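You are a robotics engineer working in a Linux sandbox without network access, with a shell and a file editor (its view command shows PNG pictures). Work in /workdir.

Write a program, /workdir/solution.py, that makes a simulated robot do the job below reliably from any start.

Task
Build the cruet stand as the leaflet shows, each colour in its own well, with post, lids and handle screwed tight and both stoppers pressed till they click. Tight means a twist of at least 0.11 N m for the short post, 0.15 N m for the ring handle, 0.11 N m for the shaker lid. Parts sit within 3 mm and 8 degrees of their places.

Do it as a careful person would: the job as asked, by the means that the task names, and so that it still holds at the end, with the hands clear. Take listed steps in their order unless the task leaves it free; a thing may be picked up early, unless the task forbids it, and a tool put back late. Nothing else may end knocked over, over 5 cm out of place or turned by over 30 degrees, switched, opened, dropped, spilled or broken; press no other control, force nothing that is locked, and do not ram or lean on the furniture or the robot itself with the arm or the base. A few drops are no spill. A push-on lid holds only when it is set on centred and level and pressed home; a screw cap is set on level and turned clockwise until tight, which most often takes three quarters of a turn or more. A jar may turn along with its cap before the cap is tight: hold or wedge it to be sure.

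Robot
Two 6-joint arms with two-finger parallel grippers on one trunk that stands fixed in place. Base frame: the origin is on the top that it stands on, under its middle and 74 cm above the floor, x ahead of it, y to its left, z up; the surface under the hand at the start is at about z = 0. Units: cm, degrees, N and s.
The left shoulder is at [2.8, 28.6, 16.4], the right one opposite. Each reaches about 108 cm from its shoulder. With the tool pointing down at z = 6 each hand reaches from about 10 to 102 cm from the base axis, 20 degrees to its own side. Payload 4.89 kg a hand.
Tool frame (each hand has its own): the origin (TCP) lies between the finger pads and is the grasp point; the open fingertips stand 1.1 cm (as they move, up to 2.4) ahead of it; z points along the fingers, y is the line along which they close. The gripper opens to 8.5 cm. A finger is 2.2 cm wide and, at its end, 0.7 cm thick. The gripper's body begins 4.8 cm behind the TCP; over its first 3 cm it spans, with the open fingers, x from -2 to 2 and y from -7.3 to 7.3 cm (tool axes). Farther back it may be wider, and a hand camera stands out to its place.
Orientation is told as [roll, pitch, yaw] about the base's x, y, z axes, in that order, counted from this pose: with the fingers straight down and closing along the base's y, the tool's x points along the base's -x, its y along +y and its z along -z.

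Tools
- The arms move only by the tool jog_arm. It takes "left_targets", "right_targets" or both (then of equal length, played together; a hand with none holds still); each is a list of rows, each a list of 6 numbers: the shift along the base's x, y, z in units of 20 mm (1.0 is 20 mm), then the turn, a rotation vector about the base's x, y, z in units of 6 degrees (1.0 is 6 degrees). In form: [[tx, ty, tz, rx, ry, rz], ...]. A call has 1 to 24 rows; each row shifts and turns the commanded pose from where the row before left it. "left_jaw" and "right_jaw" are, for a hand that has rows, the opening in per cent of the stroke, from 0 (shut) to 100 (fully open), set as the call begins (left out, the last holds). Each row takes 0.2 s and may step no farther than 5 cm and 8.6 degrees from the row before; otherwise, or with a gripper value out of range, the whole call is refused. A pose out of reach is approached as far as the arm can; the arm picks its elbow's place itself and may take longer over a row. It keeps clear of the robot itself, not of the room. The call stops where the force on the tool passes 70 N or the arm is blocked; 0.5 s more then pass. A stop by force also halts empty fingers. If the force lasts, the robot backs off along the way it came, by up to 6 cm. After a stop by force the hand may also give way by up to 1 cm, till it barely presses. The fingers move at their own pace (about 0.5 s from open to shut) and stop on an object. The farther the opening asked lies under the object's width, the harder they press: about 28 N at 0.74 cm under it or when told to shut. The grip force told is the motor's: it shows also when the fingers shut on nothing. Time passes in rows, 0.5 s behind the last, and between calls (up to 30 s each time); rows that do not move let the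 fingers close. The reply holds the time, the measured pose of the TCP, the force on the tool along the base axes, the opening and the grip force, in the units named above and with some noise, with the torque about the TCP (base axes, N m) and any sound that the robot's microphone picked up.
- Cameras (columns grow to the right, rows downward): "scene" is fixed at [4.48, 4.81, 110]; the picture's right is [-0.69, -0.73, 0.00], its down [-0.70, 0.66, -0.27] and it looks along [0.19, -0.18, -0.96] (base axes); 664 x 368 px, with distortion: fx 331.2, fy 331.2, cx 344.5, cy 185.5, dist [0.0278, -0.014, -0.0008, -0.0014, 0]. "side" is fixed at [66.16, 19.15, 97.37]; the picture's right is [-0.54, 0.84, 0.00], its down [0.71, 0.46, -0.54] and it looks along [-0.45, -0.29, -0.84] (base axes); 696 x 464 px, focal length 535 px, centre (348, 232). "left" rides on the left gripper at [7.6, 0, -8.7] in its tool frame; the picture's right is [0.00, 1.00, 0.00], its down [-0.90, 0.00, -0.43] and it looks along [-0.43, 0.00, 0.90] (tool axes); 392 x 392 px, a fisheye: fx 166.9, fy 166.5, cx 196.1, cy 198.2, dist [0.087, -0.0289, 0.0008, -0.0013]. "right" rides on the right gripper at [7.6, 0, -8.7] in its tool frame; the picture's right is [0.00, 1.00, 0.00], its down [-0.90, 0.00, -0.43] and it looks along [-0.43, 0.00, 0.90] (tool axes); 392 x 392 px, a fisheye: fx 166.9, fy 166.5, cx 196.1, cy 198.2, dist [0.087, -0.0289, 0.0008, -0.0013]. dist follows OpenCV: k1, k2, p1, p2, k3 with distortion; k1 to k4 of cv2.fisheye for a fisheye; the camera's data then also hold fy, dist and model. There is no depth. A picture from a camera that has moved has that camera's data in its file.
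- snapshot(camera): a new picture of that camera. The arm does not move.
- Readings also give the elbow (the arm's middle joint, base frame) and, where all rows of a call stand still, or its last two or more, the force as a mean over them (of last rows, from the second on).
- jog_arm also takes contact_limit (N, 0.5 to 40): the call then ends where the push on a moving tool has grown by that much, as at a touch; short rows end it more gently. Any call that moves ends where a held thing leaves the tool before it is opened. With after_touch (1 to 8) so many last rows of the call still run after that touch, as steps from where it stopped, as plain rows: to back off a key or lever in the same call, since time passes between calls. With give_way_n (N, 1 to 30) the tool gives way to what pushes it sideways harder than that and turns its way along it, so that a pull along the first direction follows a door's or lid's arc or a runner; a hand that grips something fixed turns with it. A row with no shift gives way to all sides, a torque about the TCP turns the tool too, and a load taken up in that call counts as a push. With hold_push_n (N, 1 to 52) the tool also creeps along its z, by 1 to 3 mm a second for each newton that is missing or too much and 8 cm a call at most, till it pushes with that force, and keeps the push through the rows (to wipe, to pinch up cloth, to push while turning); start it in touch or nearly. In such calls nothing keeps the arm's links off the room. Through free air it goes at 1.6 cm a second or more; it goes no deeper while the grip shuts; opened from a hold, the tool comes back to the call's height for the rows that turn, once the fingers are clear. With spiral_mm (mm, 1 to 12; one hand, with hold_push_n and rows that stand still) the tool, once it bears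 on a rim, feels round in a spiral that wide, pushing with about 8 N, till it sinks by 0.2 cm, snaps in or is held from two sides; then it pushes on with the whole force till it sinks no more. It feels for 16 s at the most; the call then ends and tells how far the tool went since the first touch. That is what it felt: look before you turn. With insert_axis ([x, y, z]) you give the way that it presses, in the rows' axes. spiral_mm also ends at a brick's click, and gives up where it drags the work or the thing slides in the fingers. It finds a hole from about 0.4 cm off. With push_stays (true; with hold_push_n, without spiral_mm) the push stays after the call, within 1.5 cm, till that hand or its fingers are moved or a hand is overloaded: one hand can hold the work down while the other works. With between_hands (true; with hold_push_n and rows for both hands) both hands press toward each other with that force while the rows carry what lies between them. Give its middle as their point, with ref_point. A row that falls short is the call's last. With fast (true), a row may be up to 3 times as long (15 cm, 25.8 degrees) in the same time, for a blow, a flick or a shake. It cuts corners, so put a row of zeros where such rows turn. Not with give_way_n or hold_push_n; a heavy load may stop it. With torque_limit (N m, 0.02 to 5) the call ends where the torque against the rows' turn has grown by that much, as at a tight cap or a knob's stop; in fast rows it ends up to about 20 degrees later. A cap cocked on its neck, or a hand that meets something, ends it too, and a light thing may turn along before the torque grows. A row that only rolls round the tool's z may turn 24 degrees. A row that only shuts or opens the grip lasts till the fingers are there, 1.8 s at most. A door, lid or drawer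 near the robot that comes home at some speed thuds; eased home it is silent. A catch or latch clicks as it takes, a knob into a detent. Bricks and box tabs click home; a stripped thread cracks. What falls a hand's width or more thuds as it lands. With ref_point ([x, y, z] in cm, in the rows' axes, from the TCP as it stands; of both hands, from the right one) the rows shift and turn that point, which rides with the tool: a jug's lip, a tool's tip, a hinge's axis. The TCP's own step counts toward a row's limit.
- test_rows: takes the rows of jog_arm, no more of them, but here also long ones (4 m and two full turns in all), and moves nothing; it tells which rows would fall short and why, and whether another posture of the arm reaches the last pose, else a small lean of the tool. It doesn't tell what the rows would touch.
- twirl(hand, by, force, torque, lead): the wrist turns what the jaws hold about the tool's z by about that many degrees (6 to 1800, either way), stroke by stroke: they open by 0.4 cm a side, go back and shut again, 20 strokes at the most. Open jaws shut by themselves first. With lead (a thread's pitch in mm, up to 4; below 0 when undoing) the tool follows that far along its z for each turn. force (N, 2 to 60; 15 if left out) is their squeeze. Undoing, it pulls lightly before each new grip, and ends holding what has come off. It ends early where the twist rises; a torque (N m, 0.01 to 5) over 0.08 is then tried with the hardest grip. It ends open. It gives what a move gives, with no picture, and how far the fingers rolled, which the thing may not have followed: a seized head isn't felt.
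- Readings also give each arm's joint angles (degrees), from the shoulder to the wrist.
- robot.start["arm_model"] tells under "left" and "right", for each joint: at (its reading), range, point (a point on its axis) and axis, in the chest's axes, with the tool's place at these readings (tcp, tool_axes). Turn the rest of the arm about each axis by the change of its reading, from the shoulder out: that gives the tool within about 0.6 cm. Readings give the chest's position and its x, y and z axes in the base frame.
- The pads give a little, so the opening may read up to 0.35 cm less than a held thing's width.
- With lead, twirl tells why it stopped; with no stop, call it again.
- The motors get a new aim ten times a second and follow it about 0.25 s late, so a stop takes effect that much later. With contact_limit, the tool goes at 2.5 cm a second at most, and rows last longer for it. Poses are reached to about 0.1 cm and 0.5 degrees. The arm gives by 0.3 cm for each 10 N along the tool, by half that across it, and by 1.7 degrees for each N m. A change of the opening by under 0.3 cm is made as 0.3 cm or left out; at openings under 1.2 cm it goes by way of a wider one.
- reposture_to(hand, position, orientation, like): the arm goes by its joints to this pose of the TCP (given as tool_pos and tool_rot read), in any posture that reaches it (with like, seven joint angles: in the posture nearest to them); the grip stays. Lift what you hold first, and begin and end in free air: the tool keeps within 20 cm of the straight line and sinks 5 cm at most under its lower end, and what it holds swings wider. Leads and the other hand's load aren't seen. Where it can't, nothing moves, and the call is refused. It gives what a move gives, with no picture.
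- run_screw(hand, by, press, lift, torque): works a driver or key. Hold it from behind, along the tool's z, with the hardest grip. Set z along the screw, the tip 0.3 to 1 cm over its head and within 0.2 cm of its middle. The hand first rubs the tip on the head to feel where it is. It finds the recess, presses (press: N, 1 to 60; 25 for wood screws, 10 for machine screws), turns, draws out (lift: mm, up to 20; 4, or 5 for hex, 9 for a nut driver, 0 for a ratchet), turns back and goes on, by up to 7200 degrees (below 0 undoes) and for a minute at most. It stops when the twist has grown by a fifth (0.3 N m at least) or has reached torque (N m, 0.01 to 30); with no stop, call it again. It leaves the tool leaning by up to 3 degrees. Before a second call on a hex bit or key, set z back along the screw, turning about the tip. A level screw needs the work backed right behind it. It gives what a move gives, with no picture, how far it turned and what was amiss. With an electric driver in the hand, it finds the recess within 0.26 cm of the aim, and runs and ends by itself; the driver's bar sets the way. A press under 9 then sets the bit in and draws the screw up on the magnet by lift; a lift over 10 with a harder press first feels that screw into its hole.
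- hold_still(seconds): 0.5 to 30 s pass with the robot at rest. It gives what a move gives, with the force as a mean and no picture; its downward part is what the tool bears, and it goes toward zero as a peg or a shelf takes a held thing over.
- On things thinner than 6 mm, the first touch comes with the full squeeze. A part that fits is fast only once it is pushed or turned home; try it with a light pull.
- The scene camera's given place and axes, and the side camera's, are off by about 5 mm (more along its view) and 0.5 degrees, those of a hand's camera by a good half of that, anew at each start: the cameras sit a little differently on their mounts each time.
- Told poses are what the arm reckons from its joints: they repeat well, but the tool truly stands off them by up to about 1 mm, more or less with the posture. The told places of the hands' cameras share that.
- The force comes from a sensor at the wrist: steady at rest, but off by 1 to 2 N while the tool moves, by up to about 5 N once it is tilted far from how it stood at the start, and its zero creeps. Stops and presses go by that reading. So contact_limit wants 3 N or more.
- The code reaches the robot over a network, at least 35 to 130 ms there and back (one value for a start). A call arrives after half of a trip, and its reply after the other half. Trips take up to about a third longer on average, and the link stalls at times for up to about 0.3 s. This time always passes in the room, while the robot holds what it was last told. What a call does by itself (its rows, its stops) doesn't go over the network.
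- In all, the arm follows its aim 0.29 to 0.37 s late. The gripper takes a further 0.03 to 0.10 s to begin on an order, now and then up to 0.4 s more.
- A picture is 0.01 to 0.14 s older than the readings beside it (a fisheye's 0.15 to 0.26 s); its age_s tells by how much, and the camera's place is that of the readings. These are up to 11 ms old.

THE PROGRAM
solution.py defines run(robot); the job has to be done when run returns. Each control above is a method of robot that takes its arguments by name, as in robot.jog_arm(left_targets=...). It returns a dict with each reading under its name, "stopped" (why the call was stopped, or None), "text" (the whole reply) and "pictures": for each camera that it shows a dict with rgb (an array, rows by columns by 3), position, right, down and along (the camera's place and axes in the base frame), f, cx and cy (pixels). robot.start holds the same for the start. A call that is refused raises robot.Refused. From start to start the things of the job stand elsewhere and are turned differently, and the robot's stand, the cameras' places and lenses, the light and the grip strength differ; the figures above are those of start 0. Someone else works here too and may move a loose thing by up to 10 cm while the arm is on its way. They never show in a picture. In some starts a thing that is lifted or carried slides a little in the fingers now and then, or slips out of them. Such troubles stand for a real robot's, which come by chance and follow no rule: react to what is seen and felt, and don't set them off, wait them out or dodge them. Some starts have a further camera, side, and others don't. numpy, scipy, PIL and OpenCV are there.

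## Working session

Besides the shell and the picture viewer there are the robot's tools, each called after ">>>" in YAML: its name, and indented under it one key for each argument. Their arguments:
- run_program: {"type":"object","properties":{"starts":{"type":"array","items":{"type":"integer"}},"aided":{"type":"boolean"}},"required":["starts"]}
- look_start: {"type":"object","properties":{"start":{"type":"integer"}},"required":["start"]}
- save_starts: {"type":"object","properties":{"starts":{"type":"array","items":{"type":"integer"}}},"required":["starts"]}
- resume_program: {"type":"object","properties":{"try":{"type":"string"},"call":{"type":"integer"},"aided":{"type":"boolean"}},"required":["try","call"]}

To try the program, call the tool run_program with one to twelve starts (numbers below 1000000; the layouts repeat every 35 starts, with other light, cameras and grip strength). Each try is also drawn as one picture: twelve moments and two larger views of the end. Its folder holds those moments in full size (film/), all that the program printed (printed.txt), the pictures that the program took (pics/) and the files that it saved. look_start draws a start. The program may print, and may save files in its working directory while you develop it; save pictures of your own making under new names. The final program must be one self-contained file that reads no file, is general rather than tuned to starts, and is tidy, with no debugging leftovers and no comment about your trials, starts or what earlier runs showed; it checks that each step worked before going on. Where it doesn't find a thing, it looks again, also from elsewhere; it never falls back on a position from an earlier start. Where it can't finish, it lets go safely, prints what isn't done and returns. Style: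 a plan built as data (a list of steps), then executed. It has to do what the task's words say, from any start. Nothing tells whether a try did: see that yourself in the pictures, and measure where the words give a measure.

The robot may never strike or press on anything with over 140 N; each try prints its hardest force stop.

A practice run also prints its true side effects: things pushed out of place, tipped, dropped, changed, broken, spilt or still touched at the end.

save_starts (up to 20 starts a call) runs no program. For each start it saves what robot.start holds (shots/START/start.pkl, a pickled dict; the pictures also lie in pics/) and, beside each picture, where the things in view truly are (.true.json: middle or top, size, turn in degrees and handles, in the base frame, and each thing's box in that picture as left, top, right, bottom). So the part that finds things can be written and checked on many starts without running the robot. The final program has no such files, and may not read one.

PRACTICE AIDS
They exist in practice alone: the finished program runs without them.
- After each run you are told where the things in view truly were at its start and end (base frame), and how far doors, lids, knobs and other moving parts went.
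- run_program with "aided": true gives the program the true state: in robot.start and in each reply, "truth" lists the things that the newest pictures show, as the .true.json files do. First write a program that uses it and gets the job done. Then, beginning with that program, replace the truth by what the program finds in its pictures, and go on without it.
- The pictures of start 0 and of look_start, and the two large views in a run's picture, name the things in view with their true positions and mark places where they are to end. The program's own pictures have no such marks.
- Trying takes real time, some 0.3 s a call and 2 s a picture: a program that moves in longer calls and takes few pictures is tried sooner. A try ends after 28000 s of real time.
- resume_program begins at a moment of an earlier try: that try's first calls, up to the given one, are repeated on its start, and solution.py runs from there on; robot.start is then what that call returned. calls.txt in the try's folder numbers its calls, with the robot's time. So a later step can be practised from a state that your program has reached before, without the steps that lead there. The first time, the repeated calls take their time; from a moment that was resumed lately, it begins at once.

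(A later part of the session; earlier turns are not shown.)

```bash
cd /workdir && cat src/50_arm.py src/60_cell.py src/80_skills.py
```

```text
# ----------------------------------------------------------------------------- moving an arm

CRUISE = 13.5           # hands and loads travel above the tallest loose part
STILL = (np.zeros(3), np.zeros(3))
PARKED = [np.array([psi, -25, 85, 60, 90, 0.0]) for psi in (-35, -70, 0)]


class Trouble(Exception):
    """Something did not work; the step may be tried again."""


def ball_gap(a, b):
    d = np.linalg.norm(a[..., :, None, :3] - b[..., None, :, :3], axis=-1)
    return (d - a[..., :, None, 3] - b[..., None, :, 3]).min((-1, -2))


class Arm:
    def __init__(self, cell, side):
        start = cell.robot.start
        self.cell, self.side, self.other = cell, side, None
        self.kin = Kinematics(start['arm_model'][side], np.array(start['chest position']))
        self.load = None        # the thing in the fingers
        self.hold = None        # its pose in the tool frame
        self.read(start)

    def read(self, reply):
        def value(key):
            return np.array(reply[f'{self.side}_{key}'])

        self.pose = Pose(value('tool_pos'), Rotation.from_euler('xyz', value('tool_rot'), degrees=True).as_matrix() @ DOWN)
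        self.q = np.delete(value('joint angles'), 2)
        self.width, self.force, self.torque = float(value('width')), value('wrist_force'), value('wrist_torque')

    @property
    def load_pose(self):
        return self.pose @ self.hold

    def tool_for(self, load_pose):
        return load_pose @ self.hold.inverse()

    # -- plain moves

    def rows(self, steps):
        return {f'{self.side}_targets': [[*map(float, d / 2), *map(float, w / 6)] for d, w in steps]}

    def jog(self, steps, opening=None, **options):
        """Plays (shift, turn) steps. True if a limit among the options ended them."""
        if opening is not None:
            options[f'{self.side}_jaw'] = float(np.clip(100 * opening / STROKE, 0, 100))
        for first in range(0, len(steps), 24):
            reply = self.cell.call('jog_arm', **self.rows(steps[first:first + 24]), **options)
            why = reply['stopped'] or ''
            if 'asked' in why:
                return True
            if why or 'out of reach' in reply['text']:
                raise Trouble(f'the {self.side} arm stopped: {why or "out of reach"}')
        return False

    def steps(self, poses):
        return [a.step_to(b) for a, b in zip([self.pose] + poses, poses)]

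    def go(self, goal, pace=3.0, rest=0, **options):
        return self.jog(self.steps(self.pose.line_to(goal, pace, 7.0)) + [STILL] * rest, **options)

    def shift(self, d, pace=3.0, rest=0, **options):
        return self.go(self.pose.shifted(d), pace, rest, **options)

    def touch(self, depth, force=4.0, pace=0.2):
        return self.shift(-UP * depth, pace, contact_limit=force)

    def roll(self, deg, pace=22.0, sink=0.0, **options):
        """Turns about the tool's z (clockwise from above), sinking along it meanwhile."""
        n, z = int(np.ceil(abs(deg) / pace)), self.pose.R[:, 2]
        return self.jog([(z * sink / n, z * deg / n)] * n, **options)

    def grip(self, opening):
        self.jog([STILL] * 2, opening)

    def rest(self):
        self.jog([STILL] * 2)

    def settle(self, goal, tolerance=0.04):
        """Goes to a pose and takes out what the joints' friction leaves over."""
        self.go(goal, rest=2)
        for _ in range(4):
            d, w = self.pose.step_to(goal)
            lever = self.load_pose.p - self.pose.p if self.load else self.pose.R[:, 2] * 2
            if np.linalg.norm((d + np.cross(np.radians(w), lever))[:2]) < tolerance and abs(d[2]) < 0.15:
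                break
            self.jog([(d, w), STILL, STILL])

    # -- looking ahead

    def outline(self, q):
        p, R, links = self.kin.chain(np.atleast_2d(q))
        return np.concatenate([links, carried(palm_balls(STROKE / 2), p, R)], 1)

    def room(self, q, opening, beside=None, spare=(), cruising=False):
        """For each set of joint angles, the least free gap in cm; below 0 the posture is not safe.

        `beside` is the other arm's posture. The fingers may touch the things in `spare`.
        """
        room = (self.kin.slack(q) - 3) / 4
        ok = room > -0.5
        if not ok.any():
            return room
        p, R, links = self.kin.chain(q[ok])
        fingers, palm = carried(finger_balls(opening), p, R), carried(palm_balls(opening), p, R)
        beside = self.other.q if beside is None else beside
        solids, other = self.cell.solids(), self.other.outline(beside if beside.ndim == 1 else beside[ok])
        if cruising and self.load:
            balls = self.load.balls()
            balls[:, :3] = self.hold(balls[:, :3])
            palm = np.concatenate([palm, carried(balls, p, R)], 1)
        outer = np.concatenate([links[:, 28:], palm], 1)
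        gaps = [room[ok], clearance(fingers, self.cell.solids(spare)) - 0.1, clearance(palm, solids) - 0.4,
                clearance(links, solids) - 0.8, (outer[..., 2] - outer[..., 3]).min(1) - 0.4,
                clearance(outer, self.cell.pedestals) - 2.0, clearance(links[:, 15:28], self.cell.pedestals) - 2.0,
                ball_gap(np.concatenate([links[:, 11:], palm], 1), other) - 2.5,
                ball_gap(outer, links[:, :11]) - 1.8, ball_gap(palm, links[:, 15:23]) - 1.0]
        if cruising:
            hand = np.concatenate([fingers, palm], 1)
            gaps += [(hand[..., 2] - hand[..., 3]).min(1) - CRUISE + 1.0, clearance(hand, solids) - 1.2]
        room[ok] = np.min(gaps, 0)
        return room

    def joints(self, poses):
        return self.kin.joints(np.array([x.p for x in poses]), np.array([x.R for x in poses]))

    def rate(self, ways, opening, **options):
        """The least room along each of several equally long lists of poses, and their joint angles."""
        q = self.joints([pose for way in ways for pose in way])
        room = self.room(q, opening, **options).reshape(len(ways), -1).min(1)
        q = q.reshape(len(ways), -1, 6)
        room[np.abs(np.diff(q, axis=1)).max((1, 2), initial=0) > 100] = -99
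        return room, q

    def lifted(self, pose, floor, opening):
        """The pose, raised if need be till hand and load are above `floor`."""
        balls = [(pose, finger_balls(opening)), (pose, palm_balls(opening))]
        if self.load:
            balls.append((pose @ self.hold, self.load.balls()))
        lowest = min((frame(b[:, :3])[:, 2] - b[:, 3]).min() for frame, b in balls)
        return pose.shifted(UP * max(0.0, floor - lowest))

    def route(self, goal, opening, then=()):
        """Legs of joint angles to the goal: up, across and down. None if no safe way is found."""
        here = self.room(self.q[None], self.width, spare=self.cell.things.values())[0]
        for extra in (0, 4, 10, 18, 28):
            a, b = (self.lifted(x, CRUISE + extra, opening) for x in (self.pose, goal))
            up, down = self.joints([self.pose] + self.pose.line_to(a, 2, 5)), self.joints([b] + b.line_to(goal, 2, 5))
            ends = np.concatenate([up, down])
            if self.room(ends, min(opening, self.width), spare=self.cell.things.values()).min() < min(here, 0) - 0.3:
                continue
            middle = (up[-1] + down[0]) / 2
            for via in (middle, np.r_[middle[0], PARKED[0][1:5], middle[5]], np.r_[middle[0], 5, 70, 75, 90, middle[5]]):
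                n = 2 + int(np.abs([up[-1] - via, down[0] - via]).max() / 2)
                across = np.concatenate([np.linspace(up[-1], via, n), np.linspace(via, down[0], n)[1:]])
                if self.room(across, opening, cruising=True).min() >= min(here, 0) - 0.1:
                    legs = [up, across, down]
                    if self.accepted(legs, then):
                        return legs
        return None

    def poses(self, q):
        return [Pose(p, R) for p, R in zip(*self.kin.chain(q)[:2])]

    def accepted(self, legs, then):
        """Asks the controller whether it would follow the legs and then the given poses."""
        up, across, down = legs
        picks = np.unique(np.linspace(0, len(across) - 1, 20 - len(then)).round().astype(int))
        poses = self.poses(np.concatenate([across[picks], down[-1:]])) + list(then)
        try:
            return 'short' not in self.cell.robot.test_rows(**self.rows(self.steps(poses)))['text']
        except self.cell.robot.Refused:
            return False

    def follow(self, legs, opening=None, rest=1):
        """Drives along legs of joint angles, easing in and out of each."""
        poses = []
        for q in legs:
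            fine = self.poses(q)
            cost = [max(np.linalg.norm(d) / 4.4, np.linalg.norm(w) / 7.6)
                    for d, w in (a.step_to(b) for a, b in zip(fine, fine[1:]))]
            along = np.concatenate([[0], np.cumsum(cost)])
            if along[-1] > 0.01:
                n = int(np.ceil(along[-1] + 1.2))
                pace = np.minimum(1.0, 0.4 + 0.6 * np.minimum(np.arange(n), np.arange(n)[::-1]))
                marks = np.cumsum(pace) / pace.sum() * along[-1]
                poses += self.poses(np.stack([np.interp(marks, along, joint) for joint in q.T], 1))
        self.jog(self.steps(poses) + [STILL] * rest, opening)

    def travel(self, goal, opening=None, then=()):
        """Goes to the goal by a safe way; False, with nothing moved, if there is none."""
        legs = self.route(goal, self.width if opening is None else opening, then)
        if legs is None:
            return False
        self.follow(legs, opening)
        return True

    def park(self, posture):
        if np.abs(self.q - posture)[:5].max() > 3 and not self.travel(self.poses(posture[None])[0]):
            raise Trouble(f'the {self.side} arm finds no way out')
# ----------------------------------------------------------------------------- the robot in its room

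class Cell:
    """The two arms and what is known about the things round them."""

    def __init__(self, robot):
        self.robot = robot
        self.things = {name: Thing(name) for name in KINDS}
        self.arms = [Arm(self, 'left'), Arm(self, 'right')]
        self.arms[0].other, self.arms[1].other = self.arms[::-1]
        self.pedestals = [rod(at_height(a.kin.base, 0), a.kin.base + UP * 6, 7.0) for a in self.arms]
        self.wall = max(66.0, max(a.pose.p[0] for a in self.arms) + 9)
        self.heard = ''

    def call(self, name, **arguments):
        reply = getattr(self.robot, name)(**arguments)
        for arm in self.arms:
            arm.read(reply)
        self.heard += reply['text']
        return reply

    def solids(self, without=()):
        solids = TRUNK + [box([self.wall, self.wall + 10], [-150, 150], [0, 150])]
        if self.things['leaflet'].pose is None:
            solids.append(box([44, self.wall], [-45, 45], [0, 27]))
        return solids + [s for thing in self.things.values() if thing not in without for s in thing.solids()]

    def free_spots(self, part, radius, count=6):
        """Bare places on the table near the stand, with room for the fingers all round."""
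        x, y = np.meshgrid(np.arange(18.0, 56, 2), np.arange(-36.0, 37, 2))
        spots = np.stack([x.ravel(), y.ravel(), 0 * x.ravel()], 1)
        gap = clearance(beads(spots, spots + UP * 16, radius, 5), self.solids([part]) + self.pedestals)
        near_base = np.min([np.linalg.norm((spots - a.kin.base)[:, :2], axis=1) for a in self.arms], 0)
        cost = 12 * np.maximum(0, 6.5 - gap) + 4 * np.maximum(0, 28 - near_base)
        cost += 0.3 * np.linalg.norm(spots - self.things['foot'].pose.p, axis=1) + 0.2 * np.abs(spots[:, 1])
        chosen = []
        for i in np.argsort(cost):
            if gap[i] > 2.5 and all(np.linalg.norm(spots[i] - c) > 7 for c in chosen):
                chosen.append(spots[i])
        return chosen[:count]

    def parkings(self, arm):
        """Postures out of the way that this arm can swing to, the one it is in first."""
        def swings_to(posture):
            q = np.linspace(np.r_[arm.q[0], posture[1:]], posture, 25)
            return clearance(arm.kin.chain(q)[2][:, :6], self.solids()).min() > 0.8

        postures = [p for p in PARKED if swings_to(p)] or [np.r_[arm.q[0], PARKED[0][1:]]]
        return sorted(postures, key=lambda p: np.abs(arm.q - p)[:5].max() > 3)

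    def choices(self, ways, opening, spare=(), arms=None, bonus=0.0):
        """Yields (arm, the other arm's posture, index) for the safe ones among lists of tool poses, best first."""
        found = []
        for rank in range(len(PARKED)):
            for arm in arms or self.arms:
                for beside in self.parkings(arm.other)[rank:rank + 1]:
                    room, q = arm.rate(ways, opening, beside=beside, spare=spare)
                    score = np.minimum(room, 1.0) + bonus - 0.3 * rank - 0.002 * np.abs(q[:, :, 5]).max(1)
                    score -= 0.004 * np.abs(q[:, 0, 2] - 110) + 0.15 * (np.abs(arm.other.q - beside)[:5].max() > 3)
                    found += [(score[i], arm, beside, i) for i in np.nonzero(room > 0)[0]]
            found.sort(key=lambda c: -c[0])
            while found and (found[0][0] > 0.1 or rank == len(PARKED) - 1):
                yield found.pop(0)[1:]
# ----------------------------------------------------------------------------- handling the parts

HEIGHTS = (0, 2, 5, 9, 14)
YAWS = np.arange(0.0, 360, 15)


def stack(pose, heights=HEIGHTS):
    return [pose.shifted(UP * h) for h in heights]


class Builder:
    def __init__(self, robot):
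        self.cell = Cell(robot)
        self.things = self.cell.things
        self.eyes = Eyes(self.cell)

    # -- picking up and putting down

    def reach(self, arm, beside, part, grip, opening):
        """Brings the open fingers round the part, looking on the way. False if the arm can't get there."""
        arm.other.park(beside)
        if not arm.travel(arm.lifted(part.pose @ grip, CRUISE, opening), opening, then=[part.pose @ grip]):
            return False
        balls = part.balls()
        top = (part.pose(balls[:, :3])[:, 2] + balls[:, 3]).max()
        for floor in (top + 0.8, None):
            self.eyes.check(arm, part)
            goal = part.pose @ grip
            if arm.rate([stack(goal)], opening, spare=[part])[0][0] < -0.15:
                raise Trouble(f'no room round the {part.name}')
            if floor:
                arm.go(arm.lifted(goal, floor, opening), rest=1)
        arm.go(arm.lifted(goal, top + 0.5, opening))
        if arm.go(goal, 0.5, contact_limit=5):
            raise Trouble(f'the fingers met something at the {part.name}')
        return True

    def close_on(self, arm, part, hold):
        arm.grip(0)
        if abs(arm.width - part.kind.width) > 0.4:
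            arm.grip(arm.width + 1.2)
            raise Trouble(f'the fingers did not find the {part.name}')
        arm.load, arm.hold, part.pose = part, hold, None

    def let_go(self, arm, wider=1.0):
        part, part.pose = arm.load, arm.load_pose
        arm.load = arm.hold = None
        arm.grip(part.kind.width + wider)

    def rise(self, arm):
        arm.go(arm.lifted(arm.pose, CRUISE, arm.width))

    def take_from_above(self, part, suits):
        """Grips an upright part twice, crosswise, which centres it. `suits(arm, hold)` vets the grip."""
        kind, opening = part.kind, part.kind.width + 1.3
        swings = [(yaw, quarter) for yaw in YAWS for quarter in (-90, 90)]
        ways = [stack(part.pose @ kind.top_grip(yaw + quarter))[::-1]
                + [part.pose @ kind.top_grip(yaw + quarter * k / 4) for k in (3, 2, 1)]
                + stack(part.pose @ kind.top_grip(yaw), HEIGHTS[::2]) for yaw, quarter in swings]
        for arm, beside, i in itertools.islice(self.cell.choices(ways, opening, [part]), 40):
            yaw, quarter = swings[i]
            if suits(arm, kind.top_grip(yaw).inverse()) and self.reach(arm, beside, part, kind.top_grip(yaw + quarter), opening):
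                arm.grip(0)
                arm.grip(opening - 0.3)
                arm.roll(quarter)
                self.close_on(arm, part, Pose([0, 0, arm.pose.p[2]], arm.pose.R.T @ part.pose.R))
                return arm
        return None

    def slanted_grips(self, part):
        kind = part.kind
        if part.upright:
            depth, angles = 1.3, [(yaw, slant) for yaw in YAWS for slant in (25, 45, 60)]
        else:
            depth, angles = min(kind.axis_height - 0.15, 1.3), [(90, slant) for slant in (30, 45, 60, 70, 90, 115, 135)]
        grips = [(slant, kind.slanted_grip(yaw, slant, depth, flip)) for yaw, slant in angles for flip in (False, True)]
        return grips + [(0, kind.top_grip(yaw)) for yaw in YAWS if part.upright]

    def resting_poses(self, part, upright):
        balls = part.balls()
        if upright:
            radius = (np.hypot(balls[:, 0], balls[:, 1]) + balls[:, 3]).max()
            return [Pose(spot, turn(UP, yaw)) for spot in self.cell.free_spots(part, radius) for yaw in YAWS[::2]]
        half = (balls[:, 2] + balls[:, 3]).max() / 2
        return [on_side(at_height(spot - heading(yaw) * half, part.kind.axis_height), yaw)
                for spot in self.cell.free_spots(part, half) for yaw in (90, 135, 180, 225, 270)]

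    def move_aside(self, part):
        """Takes the part by any grip that fits and puts it on a free spot, upright if it can."""
        opening = part.kind.width + 1.3
        every = self.slanted_grips(part)
        stands = part.kind is not HANDLE
        for upright in [True] * stands + [False] * (not part.upright):
            grips = [(slant, grip) for slant, grip in every if slant <= 70 or not upright]
            places = self.resting_poses(part, upright)
            best = 0 if part.upright else 50 if upright else 90
            bonus = np.array([-0.008 * abs(slant - best) for slant, _ in grips])
            ways = [stack(part.pose @ grip) for _, grip in grips]
            for arm, beside, i in itertools.islice(self.cell.choices(ways, opening, [part], bonus=bonus), 12):
                grip = grips[i][1]
                room, _ = arm.rate([stack(p @ grip, HEIGHTS[::2]) for p in places], opening, beside=beside, spare=[part])
                if room.max() > 0.1 and self.reach(arm, beside, part, grip, opening):
                    self.close_on(arm, part, grip.inverse())
                    return self.put_down(arm, places)
        raise Trouble(f'no grip fits the {part.name}')

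    def carry(self, arm, places, above):
        """Carries the load to `above` cm over the best of the places; returns that place."""
        part, opening = arm.load, arm.load.kind.width + 1.0
        self.rise(arm)
        ways = [stack(arm.tool_for(place), HEIGHTS[::2]) for place in places]
        bonus = np.array([-0.004 * np.linalg.norm(way[0].p - ways[0][0].p) for way in ways])
        for _, beside, i in itertools.islice(self.cell.choices(ways, opening, arms=[arm], bonus=bonus), 8):
            arm.other.park(beside)
            if arm.travel(arm.lifted(ways[i][0].shifted(UP * above), CRUISE, arm.width), then=ways[i][:1]):
                return places[i]
        raise Trouble(f'no way to carry the {part.name}')

    def put_down(self, arm, places):
        part = arm.load
        place = self.carry(arm, places, 2)
        self.eyes.check_spot(arm, place)
        arm.go(arm.tool_for(place).shifted(UP * 1.0), rest=1)
        if not arm.touch(1.8, force=3.5):
            raise Trouble(f'the {part.name} did not meet the table')
        self.let_go(arm, 1.3)
        part.pose = place
        arm.shift(-arm.pose.R[:, 2] * 2.5, pace=1.2)
        self.rise(arm)
        self.eyes.check(arm, part)

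    def fetch(self, part, places):
        """Ends with the part hanging centred in a hand that can bring it to one of the places."""
        def suits(arm, hold):
            ways = [stack(place @ hold.inverse(), HEIGHTS[::2]) for place in places]
            return next(self.cell.choices(ways, part.kind.width + 1.0, [part], [arm]), None) is not None

        for _ in range(4):
            arm = self.take_from_above(part, suits) if part.upright else None
            if arm:
                return arm
            self.move_aside(part)
        raise Trouble(f'could not get hold of the {part.name}')

    def meetings(self, giver, grip):
        """Places in the air where the other hand can take the upright handle by its ring, best first."""
        taker = giver.other
        held = [Pose([x, y, 17.0], turn(UP, yaw)) for x in (28, 34, 40) for y in (-14, 0, 14) for yaw in YAWS]
        back = Pose([0, 0, -6])
        room, q = giver.rate([[h @ grip, h @ grip @ back] for h in held], 2.5, beside=PARKED[0], cruising=True)
        options = [(i, held[i] @ HANDLE.top_grip(yaw)) for i in np.nonzero(room > 0.3)[0] for yaw in (0, 180)]
        if not options:
            return []
        beside = np.repeat([q[i, 0] for i, _ in options], 2, axis=0)
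        other, _ = taker.rate([stack(pose, (0, 7)) for _, pose in options], 2.5, beside=beside)
        score = [min(room[i], r, 3.0) - 0.01 * np.linalg.norm(held[i].p[:2] - [34, 0]) for (i, _), r in zip(options, other)]
        return [(held[options[k][0]], options[k][1]) for k in np.argsort(score)[::-1][:6] if other[k] > 0]

    def hand_over(self, giver):
        """The other hand takes the handle from above by its ring."""
        part, taker = giver.load, giver.other
        self.rise(giver)
        for held, ring in self.meetings(giver, giver.hold.inverse()):
            if not giver.travel(giver.tool_for(held)):
                continue
            giver.settle(giver.tool_for(held))
            part.pose = giver.load_pose
            arrived = taker.travel(ring.shifted(UP * 7), 2.6, then=[ring])
            part.pose = None
            if arrived:
                taker.go(ring.shifted(UP * 5), rest=1)
                if taker.go(ring, 0.5, contact_limit=5):
                    raise Trouble('the fingers met the ring from above')
                taker.settle(ring)
                self.close_on(taker, part, taker.pose.inverse() @ giver.load_pose)
                giver.load = giver.hold = None
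                giver.grip(2.6)
                giver.shift(-giver.pose.R[:, 2] * 6)
                return taker
        raise Trouble('the hands find no place to meet')

    def fetch_handle(self, part):
        for _ in range(3):
            grips = self.slanted_grips(part)
            bonus = np.array([-0.01 * abs(slant - 90) for slant, _ in grips])
            ways = [stack(part.pose @ grip) for _, grip in grips]
            for arm, beside, i in itertools.islice(self.cell.choices(ways, 2.2, [part], bonus=bonus), 12):
                grip = grips[i][1]
                if self.meetings(arm, grip) and self.reach(arm, beside, part, grip, 2.2):
                    self.close_on(arm, part, grip.inverse())
                    return self.hand_over(arm)
            self.move_aside(part)
        raise Trouble('could not get hold of the handle')
```

```bash
cd /workdir && cat dev/build.sh dev/aid.py dev/tv.py dev/tv2.py dev/tv5.py dev/x_collect.py dev/vdata.py dev/last.sh
```

```text
#!/bin/bash
# build.sh [extra files]: concatenates src/ (and dev extras) into solution.py and tmp/sol.py
cd /workdir
python3 - "$@" <<'P'
import glob,sys
parts=[open(f).read().strip('\n') for f in sorted(glob.glob('src/*.py'))+sys.argv[1:]]
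t='\n\n\n'.join(parts)+'\n'
open('solution.py','w').write(t); open('tmp/sol.py','w').write(t)
P
TRUE_NAMES={'cruet stand foot':'foot','guard plate':'plate','oil cruet':'oil','vinegar cruet':'vinegar','salt shaker':'salt','pepper shaker':'pepper','toothpick cup':'cup','short post':'post','ring handle':'handle','shaker lid':'lid','cruet stopper':'stopper','leaflet':'leaflet','parts block':'block'}
def true_pose(t):
    n=TRUE_NAMES[t['name']]; c=np.array(t['centre']); h=t['size'][2]/2
    if n=='leaflet':
        return Pose(at_height(c-heading(t['yaw']+90)*9.65,0),turn(UP,t['yaw']+90))
    if t['tilt']>45:
        y={'stopper':t['yaw']+180,'handle':t['yaw']-90}.get(n,t['yaw']); k=KINDS.get(n) or KINDS[n+' 1']
        return on_side(at_height(c-heading(y)*h,k.axis_height),y)
    return Pose(c-UP*h,turn(UP,t['yaw']))
def take_truth(cell,truth,first=False):
    for t in truth:
        n=TRUE_NAMES.get(t['name'])
        if n is None: continue
        P=true_pose(t)
        if n in('lid','stopper'):
            L=[cell.things[n+' 1'],cell.things[n+' 2']]
            def d(x):
                a=[a for a in cell.arms if a.load is x]
                p=a[0].load_pose if a else x.pose
                return 3.0 if p is None else np.linalg.norm(p(UP*t['size'][2]/2)-t['centre'])
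            th=min(L,key=d)
        else: th=cell.things[n]
        th.true=t
        if any(a.load is th for a in cell.arms): continue
        if t['tilt']>45 and th.pose is not None and not th.upright:
            h=t['size'][2]/2; P=Pose(at_height(np.array(t['centre'])-th.pose.R[:,2]*h,th.pose.p[2]),th.pose.R)
        th.pose=P
def layout_truth(seen):
    import sys; sys.path.insert(0,'/workdir/dev')
    from truth import truth
    def match(k): 
        C=[tuple(t['centre']) for t in truth(k)]
        return sum(tuple(t['centre']) in C for t in seen)
    k=max(range(35),key=match); return k,truth(k)
class Eyes:
    def __init__(s,cell): s.cell=cell
    def look(s,cams=('side','scene')):
        for c in cams: take_truth(s.cell,s.cell.robot.snapshot(camera=c)['truth'])
    def survey(s):
        take_truth(s.cell,layout_truth(s.cell.robot.start['truth'])[1])
        s.look(('side','scene','left','right')); s.cell.wall=s.cell.things['leaflet'].pose.p[0]+22
    def check(s,arm,part): s.look([arm.side])
    def check_spot(s,arm,place): pass
def tl(part):
    t=part.true; return f"{part.name} {t['centre']} yaw {t['yaw']} tilt {t['tilt']} z {t['foot_top_z']}"
def st(arm,tag=''):
    print(tag,arm.side,arm.pose.p.round(2),'F',arm.force,'T',arm.torque,'w',arm.width,'q6',arm.q[5])
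def extra(r): return [l[:150] for l in r['text'].split('\n') if not l.startswith(('left','right','chest','clock'))]
import sys,time; sys.path[:0]=['/workdir/tmp','/workdir/dev']
from vdata import *; from sol import *; import sol; from mont import montage; from overlay import draw_solid
exec(open('/workdir/dev/aid.py').read().split('class Eyes')[0])
def mkview(D,s,mount=None):
    S=D['start']; B=[]; ped=[]
    for side in ('left','right'):
        K=Kinematics(S['arm_model'][side],np.array(S['chest position'])); p,R,L=K.chain(s['q'][side][None])
        w=s['w'] if side==s['side'] else STROKE
        hand=np.concatenate([finger_balls(w),palm_balls(w)[:(-4 if side==s['side'] else None)]])
        L=L[0]+[0,0,0,.6]
        B+=[L if side!=s['side'] else L[:-8],carried(hand,p,R)[0]+[0,0,0,.15]]; ped.append(rod(at_height(K.base,0),K.base+UP*6.5,7.0))
    v=View(s['pic'],mount or Pose([0,0,0]),np.concatenate(B),TRUNK+ped); v.rgb=s['pic']['rgb']; v.pic=s['pic']; v.tag=s['tag']; v.side=s['side']
    return v
def show(v,mask):
    im=np.ascontiguousarray(v.rgb[...,::-1]).copy(); im[~mask]=(im[~mask]*.6+np.array([100,0,100])).astype(np.uint8); return im
if __name__=='__main__':
    D=data(RUNS[int(sys.argv[1])]); t=time.time()
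    V=[mkview(D,s) for s in D['shots'] if s['tag'] in('first','survey')]; print(time.time()-t)
    O=table_outline(V); print(O)
    for v in V: v.keep_to(O)
    cv2.imwrite('/workdir/tmp/m.png',montage([show(v,v.free) for v in V[1:13]],4))
from tv import *
def find(V,T,th,centre=(35,0),reach=70):
    M=[v.clear_of([t for t in T.values() if t is not th]) for v in V]; k=th.kind
    G=guesses(V,M,k,centre,reach); b=best_match(V,M,list(G))
    return [b]+[g for g in G if g is not b] if b else []
def err(D,th):
    n=th.name.split()[0]; c=th.pose(UP*th.kind.height/2)
    L=[t for t in D['truth'] if TRUE_NAMES.get(t['name'])==n]
    if n=='leaflet': c=th.pose([9.65,0,0])
    t=min(L,key=lambda t:np.hypot(*(c-t['centre'])[:2])); d=(c-t['centre'])[:2]
    y=th.pose.yaw if th.upright else bearing(th.pose.R[:,2])
    return d,wrap(y-t['yaw']),(t['tilt']>45)==th.upright
def identify(D,V,verbose=True):
    T={n:Thing(n) for n in KINDS}; out=[]
    hope={t:sum(4*np.prod(np.sort(s.half)[-2:]) for s in t.kind.solids)*1.3 for t in T.values()}; fresh={}
    while hope:
        th=max(hope,key=hope.get)
        if th not in fresh:
            fresh[th]=R=find(V,T,th); hope[th]=R[0].gain if R else 0; continue
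        R=fresh[th]; del hope[th]; fresh={}
        if not R: out.append(th.name+' NONE'); continue
        th.pose=R[0].pose; d,dy,bad=err(D,th); bad=bad or np.hypot(*d)>.8
        alt=[r.gain for r in R[1:] if np.linalg.norm(r.pose.p-th.pose.p)>1]
        if bad or verbose: out.append(f"{th.name}: {'BAD ' if bad else ''}{d} y{dy:.0f} g{R[0].gain:.1f} q{R[0].quality:.2f} s{R[0].seen:.2f} alt{max(alt,default=0):.1f}")
    return T,out
if __name__=='__main__':
  np.set_printoptions(precision=2,suppress=True)
  for run in [RUNS[int(a)] for a in sys.argv[1:]]:
    D=data(run); t0=time.time()
    V=[mkview(D,s) for s in D['shots'] if s['tag'] in('first','survey')]
    O=table_outline(V)
    for v in V: v.keep_to(O)
    T,out=identify(D,V)
    print(run,'far',O[:,0].max(),'leaflet',T['leaflet'].pose.p[0].round(1),round(time.time()-t0),'s'); print('  '+'\n  '.join(out))
from tv2 import *
np.set_printoptions(precision=2,suppress=True,linewidth=150)
def tp(D,n): return true_pose([t for t in D['truth'] if TRUE_NAMES.get(t['name'])==n][0])
def known(D):
    T={n:Thing(n) for n in KINDS}
    for t in D['truth']:
        n=TRUE_NAMES.get(t['name'])
        if n in T: T[n].pose=true_pose(t)
    return T
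def calib(D,side,T):
    V=[mkview(D,s) for s in D['shots'] if s['tag']=='foot' and s['side']==side]
    M=[v.clear_of([t for t in T.values() if t.name!='foot']) for v in V]
    P,mount,close=FOOT_RIM.fit(V,M,T['foot'].pose,mount=Pose([0,0,0]))
    return V,M,P,mount,close
if __name__=='__main__':
 for run in RUNS:
    D=data(run); T=known(D)
    for side in ('left','right'):
        t0=time.time(); V,M,P,mount,close=calib(D,side,T); t1=time.time()-t0
        for v in V: v.camera=v.told@mount
        single=np.array([(lambda Q:np.r_[Q.p[:2]-P.p[:2],Q.yaw-P.yaw])(FOOT_RIM.fit([v],[m],P)[0]) for v,m in zip(V,M)])
        W=[mkview(D,s,mount) for s in D['shots'] if s['tag']=='plate' and s['side']==side]
        pl=[PLATE_RIM.fit([w],[w.clear_of([t for t in T.values() if t.name!='plate'])],T['plate'].pose) for w in W]
        print(run[4:],side[0],'mount',mount.p,Rotation.from_matrix(mount.R).as_rotvec(degrees=True),'foot',P.p[:2]-T['foot'].pose.p[:2],round(wrap(P.yaw-T['foot'].pose.yaw),2),int(close),'sd',single.std(0),
          'wells',np.array([well_contrast(V,M,P),well_contrast(V,M,P.turned(UP,180))]),'plate',*[np.r_[Q.p[:2]-T['plate'].pose.p[:2],wrap(Q.yaw-T['plate'].pose.yaw),c] for Q,_,c in pl])
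def run(robot):
    import pickle
    c=Cell(robot); E=Eyes(c); T=c.things; out={'start':{k:v for k,v in robot.start.items() if k!='pictures'},'scene':robot.start['pictures']['scene'],'shots':[]}
    def snap(arm,tag):
        arm.rest(); r=robot.snapshot(camera=arm.side)
        out['shots'].append(dict(tag=tag,side=arm.side,pic=r['pictures'][arm.side],truth=r['truth'],q={a.side:a.q for a in c.arms},w=arm.width))
    def view(arm,x,y):
        poses=[Pose(np.array([x,y,41.])-R@CAMERA,R) for R in (tool_axes(yaw,t) for t in (25,10) for yaw in YAWS)]
        room,q=arm.rate([[p] for p in poses],STROKE,cruising=True)
        cost=np.abs(q[:,0]-arm.q).sum(1)+np.repeat([0,80],len(YAWS))
        for i in [i for i in np.argsort(cost) if room[i]>.3][:3]:
            if arm.travel(poses[i]): snap(arm,'survey'); return
        print('no view',arm.side,x,y)
    for a in c.arms: a.shift(UP*max(1,34-a.pose.p[2]))
    for a in c.arms:
        psi=a.q[0]; m=a.kin.mirror
        for r,t in ((42,5),(20,25)):
            p=at_height(a.kin.base+(heading(psi)*r+heading(psi+90)*a.kin.side)*m,33)
            if a.travel(Pose(p,tool_axes(psi*m[1],t))): snap(a,'first')
            else: print('no first',a.side,r)
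    E.survey(); out['layout']=layout_truth(robot.start['truth'])[0]
    for a in c.arms:
        a.other.park(c.parkings(a.other)[0]); s=-a.kin.mirror[1]
        for x,y in ((26,52),(50,38),(44,10),(22,10),(6,20)): view(a,x,y*s)
        for name,qs in (('foot',(-135,-45,45,135)),('plate',(135,-45))):
            p=at_height(T[name].pose.p,16); psi=a.joints([Pose(p,tool_axes(0))])[0,0]
            for q6 in qs:
                if a.travel(Pose(p,tool_axes((psi-q6)*a.kin.mirror[1]))): snap(a,name)
                else: print('no',name,a.side,q6)
    pickle.dump(out,open('data.pkl','wb'))
import sys,pickle,glob; sys.path[:0]=['/workdir/tmp','/workdir/dev']
import numpy as np
from truth import truth
RUNS=['028_start41','029_start57']+['030_start%d'%s for s in (36,37,39,43,45,66)]
def data(run):
    D=pickle.load(open(f'/workdir/runs/{run}/data.pkl','rb')); D['layout']=int(run.split('start')[1])%35; D['truth']=truth(D['layout']); return D
#!/bin/bash
# montage of the last run's pictures: last.sh cols scale [tail count]
d=$(ls -d /workdir/runs/* | tail -1); cd $d/pics
python3 /workdir/dev/mont.py /workdir/tmp/m.png $1 $2 $(ls *.png | grep -v '^000' | grep -E "${4:-png}" | tail -${3:-100})
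```

View /workdir/start0/pics/000_side.png

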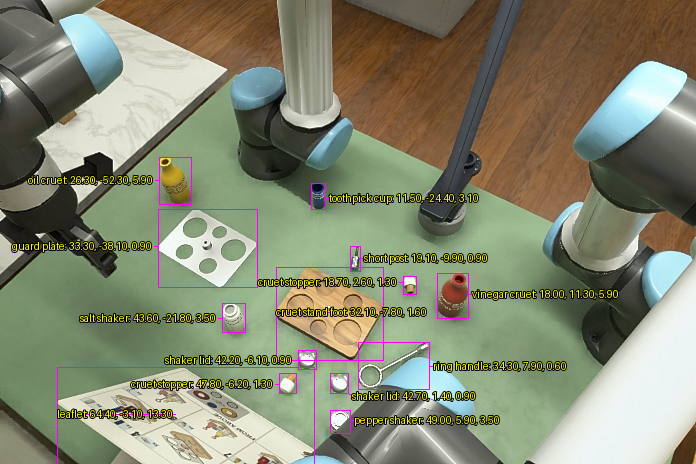

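```bash
cd /workdir && cat dev/x1.py dev/x2.py dev/x3.py dev/x4.py; cat dev/exp0.py; ls runs tmp; cat dev/truth.py dev/overlay.py dev/mont.py dev/pics.py
```

```text
def run(robot):
    import time,pickle
    robot.start['arm_model']=pickle.load(open('/workdir/shots/0/start.pkl','rb'))['arm_model'] if 'arm_model' not in robot.start else robot.start['arm_model']
    B=Builder(robot); c=B.cell; B.eyes.survey(); T=c.things
    for name,cr in (('stopper 1','vinegar'),('stopper 2','oil')):
        s=T[name]; print(tl(s)); t0=time.time()
        places=[Pose(at_height(T[cr].pose.p,12),turn(UP,y)) for y in YAWS]
        B.move_aside(s); print('aside',tl(s),time.time()-t0)
        arm=B.fetch(s,places); st(arm,'held'); print(arm.hold.p)
        place=B.carry(arm,places,3); B.eyes.look([arm.side]); print(tl(s),tl(T[cr]))
        offs=[0.35,0.25,0.15,0.0] if cr=='vinegar' else [0.0]
        for o in offs:
            g=arm.tool_for(Pose(at_height(T[cr].pose.p,13.4)+[o,0,0],place.R)); arm.go(g.shifted(UP*1)); arm.settle(g)
            r=arm.touch(2.0,pace=.15); print(o,r,arm.load_pose.p.round(2),arm.force); B.eyes.look([arm.side]); print('  ',tl(s),tl(T[cr]))
            if o: arm.shift(UP*1.5)
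        if cr=='oil':
            B.let_go(arm); arm.shift(UP*4); B.eyes.look([arm.side]); print('  ',tl(s)); arm.grip(0); arm.touch(4)
        for i in range(10):
            r=c.call('jog_arm',**arm.rows([(-UP*.2,np.zeros(3))])); print(arm.pose.p[2],arm.force[2],extra(r))
            if arm.force[2]>38 or r['stopped']: break
        if arm.load: arm.shift(UP*.03*arm.force[2]); B.let_go(arm)
        arm.shift(UP*6); B.eyes.look([arm.side]); print('  ',tl(s))
def run(robot):
    import time,pickle
    robot.start['arm_model']=pickle.load(open('/workdir/shots/0/start.pkl','rb'))['arm_model'] if 'arm_model' not in robot.start else robot.start['arm_model']
    B=Builder(robot); c=B.cell; B.eyes.survey(); T=c.things; h=T['handle']
    arm=B.fetch_handle(h); st(arm,'held'); st(arm.other); print(arm.hold.p,arm.hold.R.round(3))
    B.eyes.look(['left','right','side']); print(tl(h),arm.load_pose.p)
    places=[Pose(at_height(T['foot'].pose.p,6.5),turn(UP,y)) for y in YAWS]
    place=B.carry(arm,places,3); B.eyes.look([arm.side]); print(tl(h),arm.load_pose.p)
    for o in ([.4,0],[.3,0],[.2,0],[0,.3],[0,.2],[-.3,0],[-.2,0],[0,-.3],[0,-.2],[0,0]):
        g=arm.tool_for(Pose(at_height(T['foot'].pose.p,7.9)+[*o,0],place.R)); arm.go(g.shifted(UP*.5),1.5); arm.settle(g)
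        r=arm.touch(2.0,pace=.15); B.eyes.look([arm.side]); print(o,r,arm.load_pose.p.round(2),arm.force,tl(h))
        if any(o): arm.shift(UP*1.5)
def run(robot):
    import time,pickle
    robot.start['arm_model']=pickle.load(open('/workdir/shots/0/start.pkl','rb'))['arm_model'] if 'arm_model' not in robot.start else robot.start['arm_model']
    B=Builder(robot); c=B.cell; B.eyes.survey(); T=c.things; h=T['handle']; arm=c.arms[0]; st(arm)
    def rd(tag,r=None):
        B.eyes.look([arm.side]); print(tag,round(arm.pose.p[2],2),'Fz',arm.force[2],'Tz',arm.torque[2],'w',arm.width,'q6',arm.q[5],h.true['centre'][2],h.true['yaw'],h.true['tilt'],'ft',T['foot'].true['yaw'],T['plate'].true['yaw'],[l for l in c.heard.split('\n') if 'heard' in l or 'stopped' in l]); c.heard=''
    z0=arm.pose.p[2]; xy=at_height(T['foot'].pose.p,0)
    for k in range(8):
        arm.grip(5.8); print('open',end=' '); rd('')
        back=-180
        s=1 if arm.side=='right' else -1
        if abs(arm.q[5]+s*back)<172: arm.roll(back)
        else: print('noback')
        arm.go(Pose(at_height(xy,z0-k*0.06),tool_axes(bearing(-arm.pose.R[:,0]))),rest=1); arm.grip(0); arm.shift(-UP*.15,rest=1); rd('press')
        for j in range(2 if k<4 else 6):
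            r=arm.roll(90 if k<4 else 30,pace=10 if k<4 else 5,sink=.03 if k<4 else .01,torque_limit=.2); rd(f' {r}')
            if r: 
                for i in range(4): arm.roll(4,pace=2); rd('  more')
                arm.grip(5.8); rd('end'); return
        arm.shift(UP*.1)
def run(robot):
    import time,pickle
    robot.start['arm_model']=pickle.load(open('/workdir/shots/0/start.pkl','rb'))['arm_model'] if 'arm_model' not in robot.start else robot.start['arm_model']
    B=Builder(robot); c=B.cell; B.eyes.survey(); T=c.things; h=T['handle']; arm=c.arms[0]; st(arm)
    def rd(tag,r=None):
        B.eyes.look([arm.side]); print(tag,round(arm.pose.p[2],2),'Fz',arm.force[2],'Tz',arm.torque[2],'w',arm.width,'q6',arm.q[5],h.true['centre'][2],h.true['yaw'],h.true['tilt'],'ft',T['foot'].true['yaw'],T['plate'].true['yaw'],[l for l in c.heard.split('\n') if 'heard' in l or 'stopped' in l]); c.heard=''
    rd('')
    for i in range(8): arm.roll(2,pace=2); rd('  more')
    arm.shift(-UP*.3); rd('press')
    for i in range(6): arm.roll(2,pace=2); rd('  more')
    arm.grip(5.8); rd('end'); arm.grip(0)
    for i in range(10): arm.roll(-3,pace=2); rd('  back')
import numpy as np, pickle, time
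from scipy.spatial.transform import Rotation as Rot
DOWN=np.diag([-1.,1,-1]); UP=np.array([0,0,1.])
def rpy2R(r): return Rot.from_euler('xyz',r,degrees=True).as_matrix()@DOWN
def tool(yaw,tilt=0): return rpy2R([0,tilt,yaw])
def ax(d): return np.array([np.cos(np.radians(d)),np.sin(np.radians(d)),0])
def Rz(d): return Rot.from_euler('z',d,degrees=True).as_matrix()
Z=[0.]*6
class H:
    def __init__(s,robot,side):
        s.r=robot; s.h=side; s.take(robot.start); s.sync()
    def take(s,r):
        s.last=r; h=s.h
        s.p=np.array(r[h+'_tool_pos']); s.R=rpy2R(r[h+'_tool_rot']); s.w=r[h+'_width']; s.q=r[h+'_joint angles']
        s.F=np.array(r.get(h+'_mean force') or r[h+'_wrist_force']); s.T=np.array(r[h+'_wrist_torque'])
    def sync(s): s.cp,s.cR=s.p.copy(),s.R.copy()
    def log(s,tag):
        r=s.last;h=s.h
        extra=[l for l in r['text'].split('\n') if not l.startswith(('left_','right_','chest','clock','left joints','right joints'))]
        print(tag,r[h+'_tool_pos'],r[h+'_tool_rot'],'F',s.F.round(1).tolist(),'T',r[h+'_wrist_torque'],'w',s.w,r[h+'_grip_force'],'q7',s.q[6],' | '.join(e.split('; the commanded')[0] for e in extra)[:330])
    def jog(s,rows,jaw=None,tag=None,**kw):
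        a={s.h+'_targets':[[float(x) for x in r] for r in rows]}
        if jaw is not None: a[s.h+'_jaw']=float(np.clip(jaw/8.53*100,0,100))
        s.take(s.r.jog_arm(**a,**kw))
        if s.last['stopped'] or 'hold_push_n' in kw or 'give_way_n' in kw or 'ref_point' in kw: s.sync()
        else:
            for r in rows:
                s.cp=s.cp+np.array(r[:3])*2; s.cR=Rot.from_rotvec(np.array(r[3:])*6,degrees=True).as_matrix()@s.cR
        if tag or s.last['stopped']: s.log(tag or 'STOP')
        return s.last
    def move(s,p,R=None,jaw=None,step=4.5,tag=None,still=0,again=True,**kw):
        if R is None: R=s.cR
        d=np.array(p,float)-s.cp; w=Rot.from_matrix(R@s.cR.T).as_rotvec(degrees=True)
        n=max(1,int(np.ceil(max(np.linalg.norm(d)/step,np.linalg.norm(w)/8.4))))
        rows=[list(d/n/2)+list(w/n/6)]*n+[Z]*still
        while rows:
            s.jog(rows[:24],jaw,tag if len(rows)<=24 else None,**kw); rows=rows[24:]
            if s.last['stopped']: return
        e=np.linalg.norm(s.p-p); a=np.degrees(Rot.from_matrix(R@s.R.T).magnitude())
        if (e>.22 or a>1.3) and not kw:
            s.sync()
            if again: s.move(p,R,tag=tag,still=still,again=False)
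            else: s.log('SHORT %s'%np.round(p,1))
    def by(s,d,**kw): s.move(s.cp+np.array(d,float),**kw)
    def over(s,p,R=None,h=22,jaw=None,**kw):
        if s.cp[2]<h-.1: s.move([s.cp[0],s.cp[1],h])
        s.move([p[0],p[1],max(h,p[2])],R,jaw=jaw); s.move(p,R,**kw)
    def jaw(s,w,tag=None): s.jog([Z]*2,w,tag)
    def touch(s,d,lim=4,tag='touch',step=.15): s.by([0,0,-d],step=max(step,d/24),contact_limit=lim,tag=tag)
    def roll(s,deg,step=20,tag=None,lead=0,**kw):
        n=int(np.ceil(abs(deg)/step)); z=s.cR[:,2]
        s.jog([list(z*lead*deg/360/n/2)+list(z*deg/n/6)]*n,tag=tag,**kw)
    def still(s,n=3,tag=None): s.jog([Z]*n,tag=tag)
    def snap(s,c=None):
        r=s.r.snapshot(camera=c or s.h); s.truth=r.get('truth'); return r['pictures'][c or s.h]
    def show(s,*names,c='side'):
        s.snap(c)
        for t in s.truth:
            if any(n in t['name'] for n in names): print('   ',t['name'][-8:],t['centre'],t['yaw'],t['tilt'],t['foot_top_z'])
    def call(s,name,tag=None,**kw):
        s.take(getattr(s.r,name)(hand=s.h,**kw)); s.sync(); s.log(tag or name)
def get(h,name,k=0,c='scene'):
    for cam in (c,'side','left','right'):
        h.snap(cam); L=[t for t in h.truth if name in t['name']]
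        if len(L)>k: return L[k]
def well(h,x,y):
    f=get(h,'foot'); return np.array([*f['centre'][:2],0])+Rz(f['yaw'])@np.array([x,y,0])
def pick(h,name,z,w,yaw,k=0,H=22,double=True):
    t=get(h,name,k); c=t['centre']
    h.over([c[0],c[1],max(z+6,t['foot_top_z'][1]+4)],tool(yaw+(90 if double else 0)),h=H,jaw=w+1.6)
    t=get(h,name,k); c=t['centre']; h.move([c[0],c[1],h.cp[2]]); h.move([c[0],c[1],z]); h.jaw(0)
    if double: h.jaw(w+1.2); h.roll(90); h.jaw(0)
    h.still(2,tag='grip '+name); h.move([c[0],c[1],H]); return t
runs:
003_start0
004_start0
005_start0
006_start0
007_start0
008_start0
009_start0
010_start0
011_start0
012_start0
013_start0
014_start0
015_start0
016_start0
017_start0
018_start0
019_start0
020_start0
021_start0
022_start0
023_start0
024_start0
025_start0
026_start0
027_start0
028_start36
028_start37
028_start39
028_start41
028_start43
028_start45
028_start57
028_start66
029_start57
030_start36
030_start37
030_start39
030_start43
030_start45
030_start66

tmp:
a.txt
b.txt
m.png
m2.png
sol.py
import json,glob
def truth(s):
    T={}
    for f in sorted(glob.glob(f'/workdir/shots/{s}/pics/*.true.json')):
        for t in json.load(open(f))['things']:
            T[(t['name'],tuple(t['centre']))]=t
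    return [T[k] for k in sorted(T)]
import sys,pickle; sys.path[:0]=['/workdir/tmp','/workdir/dev']
from sol import *
import cam; from mont import montage
def draw_balls(pic,B,s=2,im=None,col=(0,0,255)):
    if im is None: im=cv2.resize(np.ascontiguousarray(pic['rgb'][...,::-1]),None,fx=s,fy=s,interpolation=cv2.INTER_CUBIC)
    for b in B:
        v=b[:3]-pic['position']; d=np.linalg.norm(v)
        if v@pic['along']<1: continue
        u=unit(np.cross(v,[.3,.2,1])); w=unit(np.cross(v,u)); a=np.linspace(0,6.283,25)[:,None]
        q=(cam.project(pic,b[:3]+b[3]*(np.cos(a)*u+np.sin(a)*w))+.5)*s-.5
        cv2.polylines(im,[np.round(q).astype(np.int32)],True,col,1)
    return im
def draw_solid(pic,S,im,s=2,col=(255,0,255)):
    h=S.half
    if len(h)==3:
        C=np.array(list(itertools.product(*[(-1,1)]*3)))*h
        L=[np.linspace(C[i],C[j],10) for i in range(8) for j in range(i) if (C[i]!=C[j]).sum()==1]
    else:
        L=[heading(np.linspace(0,360,25))*h[0]+UP*z for z in np.linspace(-h[1],h[1],2+int(h[1]/5))]
    for l in L:
        P=S.pose(l)
        if ((P-pic['position'])@pic['along']).min()<1: continue
        cv2.polylines(im,[np.round((cam.project(pic,P)+.5)*s-.5).astype(np.int32)],False,col,1)
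if __name__=='__main__':
  ims=[]
  for s in (2,5,6,22):
    S=pickle.load(open(f'/workdir/shots/{s}/start.pkl','rb')); pic=S['pictures']['side']; im=None
    for h in ('left','right'):
        K=Kinematics(S['arm_model'][h],np.array(S['chest position']))
        q=np.delete(S[h+'_joint angles'],2)[None]
        p,R,B=K.chain(q); R0=Rotation.from_euler('xyz',S[h+'_tool_rot'],degrees=True).as_matrix()@DOWN
        print(h,p[0]-S[h+'_tool_pos'],np.abs(R[0]-R0).max(),(K.joints(p,R)-q).round(3),K.upper,K.fore,K.side,K.link,K.length)
        im=draw_balls(pic,np.concatenate([B[0],carried(palm_balls(8.5),p,R)[0]]),1,im)
    for T in TRUNK: draw_solid(pic,T,im,1)
    ims.append(im)
  cv2.imwrite('/workdir/tmp/m.png',montage(ims,2))
import sys,cv2,numpy as np
def montage(ims,cols,scale=1,labels=None):
    ims=[cv2.resize(i,None,fx=scale,fy=scale,interpolation=cv2.INTER_CUBIC if scale>1 else cv2.INTER_AREA) for i in ims]
    h=max(i.shape[0] for i in ims); w=max(i.shape[1] for i in ims)
    rows=(len(ims)+cols-1)//cols
    M=np.zeros((rows*h,cols*w,3),np.uint8)
    for k,i in enumerate(ims):
        r,c=divmod(k,cols)
        if i.ndim==2: i=cv2.cvtColor(i,cv2.COLOR_GRAY2BGR)
        M[r*h:r*h+i.shape[0],c*w:c*w+i.shape[1]]=i
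        if labels: cv2.putText(M,str(labels[k]),(c*w+3,r*h+14),0,0.5,(0,0,255),1)
    return M
if __name__=='__main__':
    out,cols,scale=sys.argv[1],int(sys.argv[2]),float(sys.argv[3])
    fs=sys.argv[4:]
    cv2.imwrite(out,montage([cv2.imread(f) for f in fs],cols,scale,[f[-28:] for f in fs]))
import json,glob,cv2,numpy as np
def load(f):
    d=json.load(open(f.replace('.png','.json')))
    for k in ('position','right','down','along'): d[k]=np.array(d[k])
    d['rgb']=np.ascontiguousarray(cv2.imread(f)[...,::-1]); d['file']=f
    return d
```

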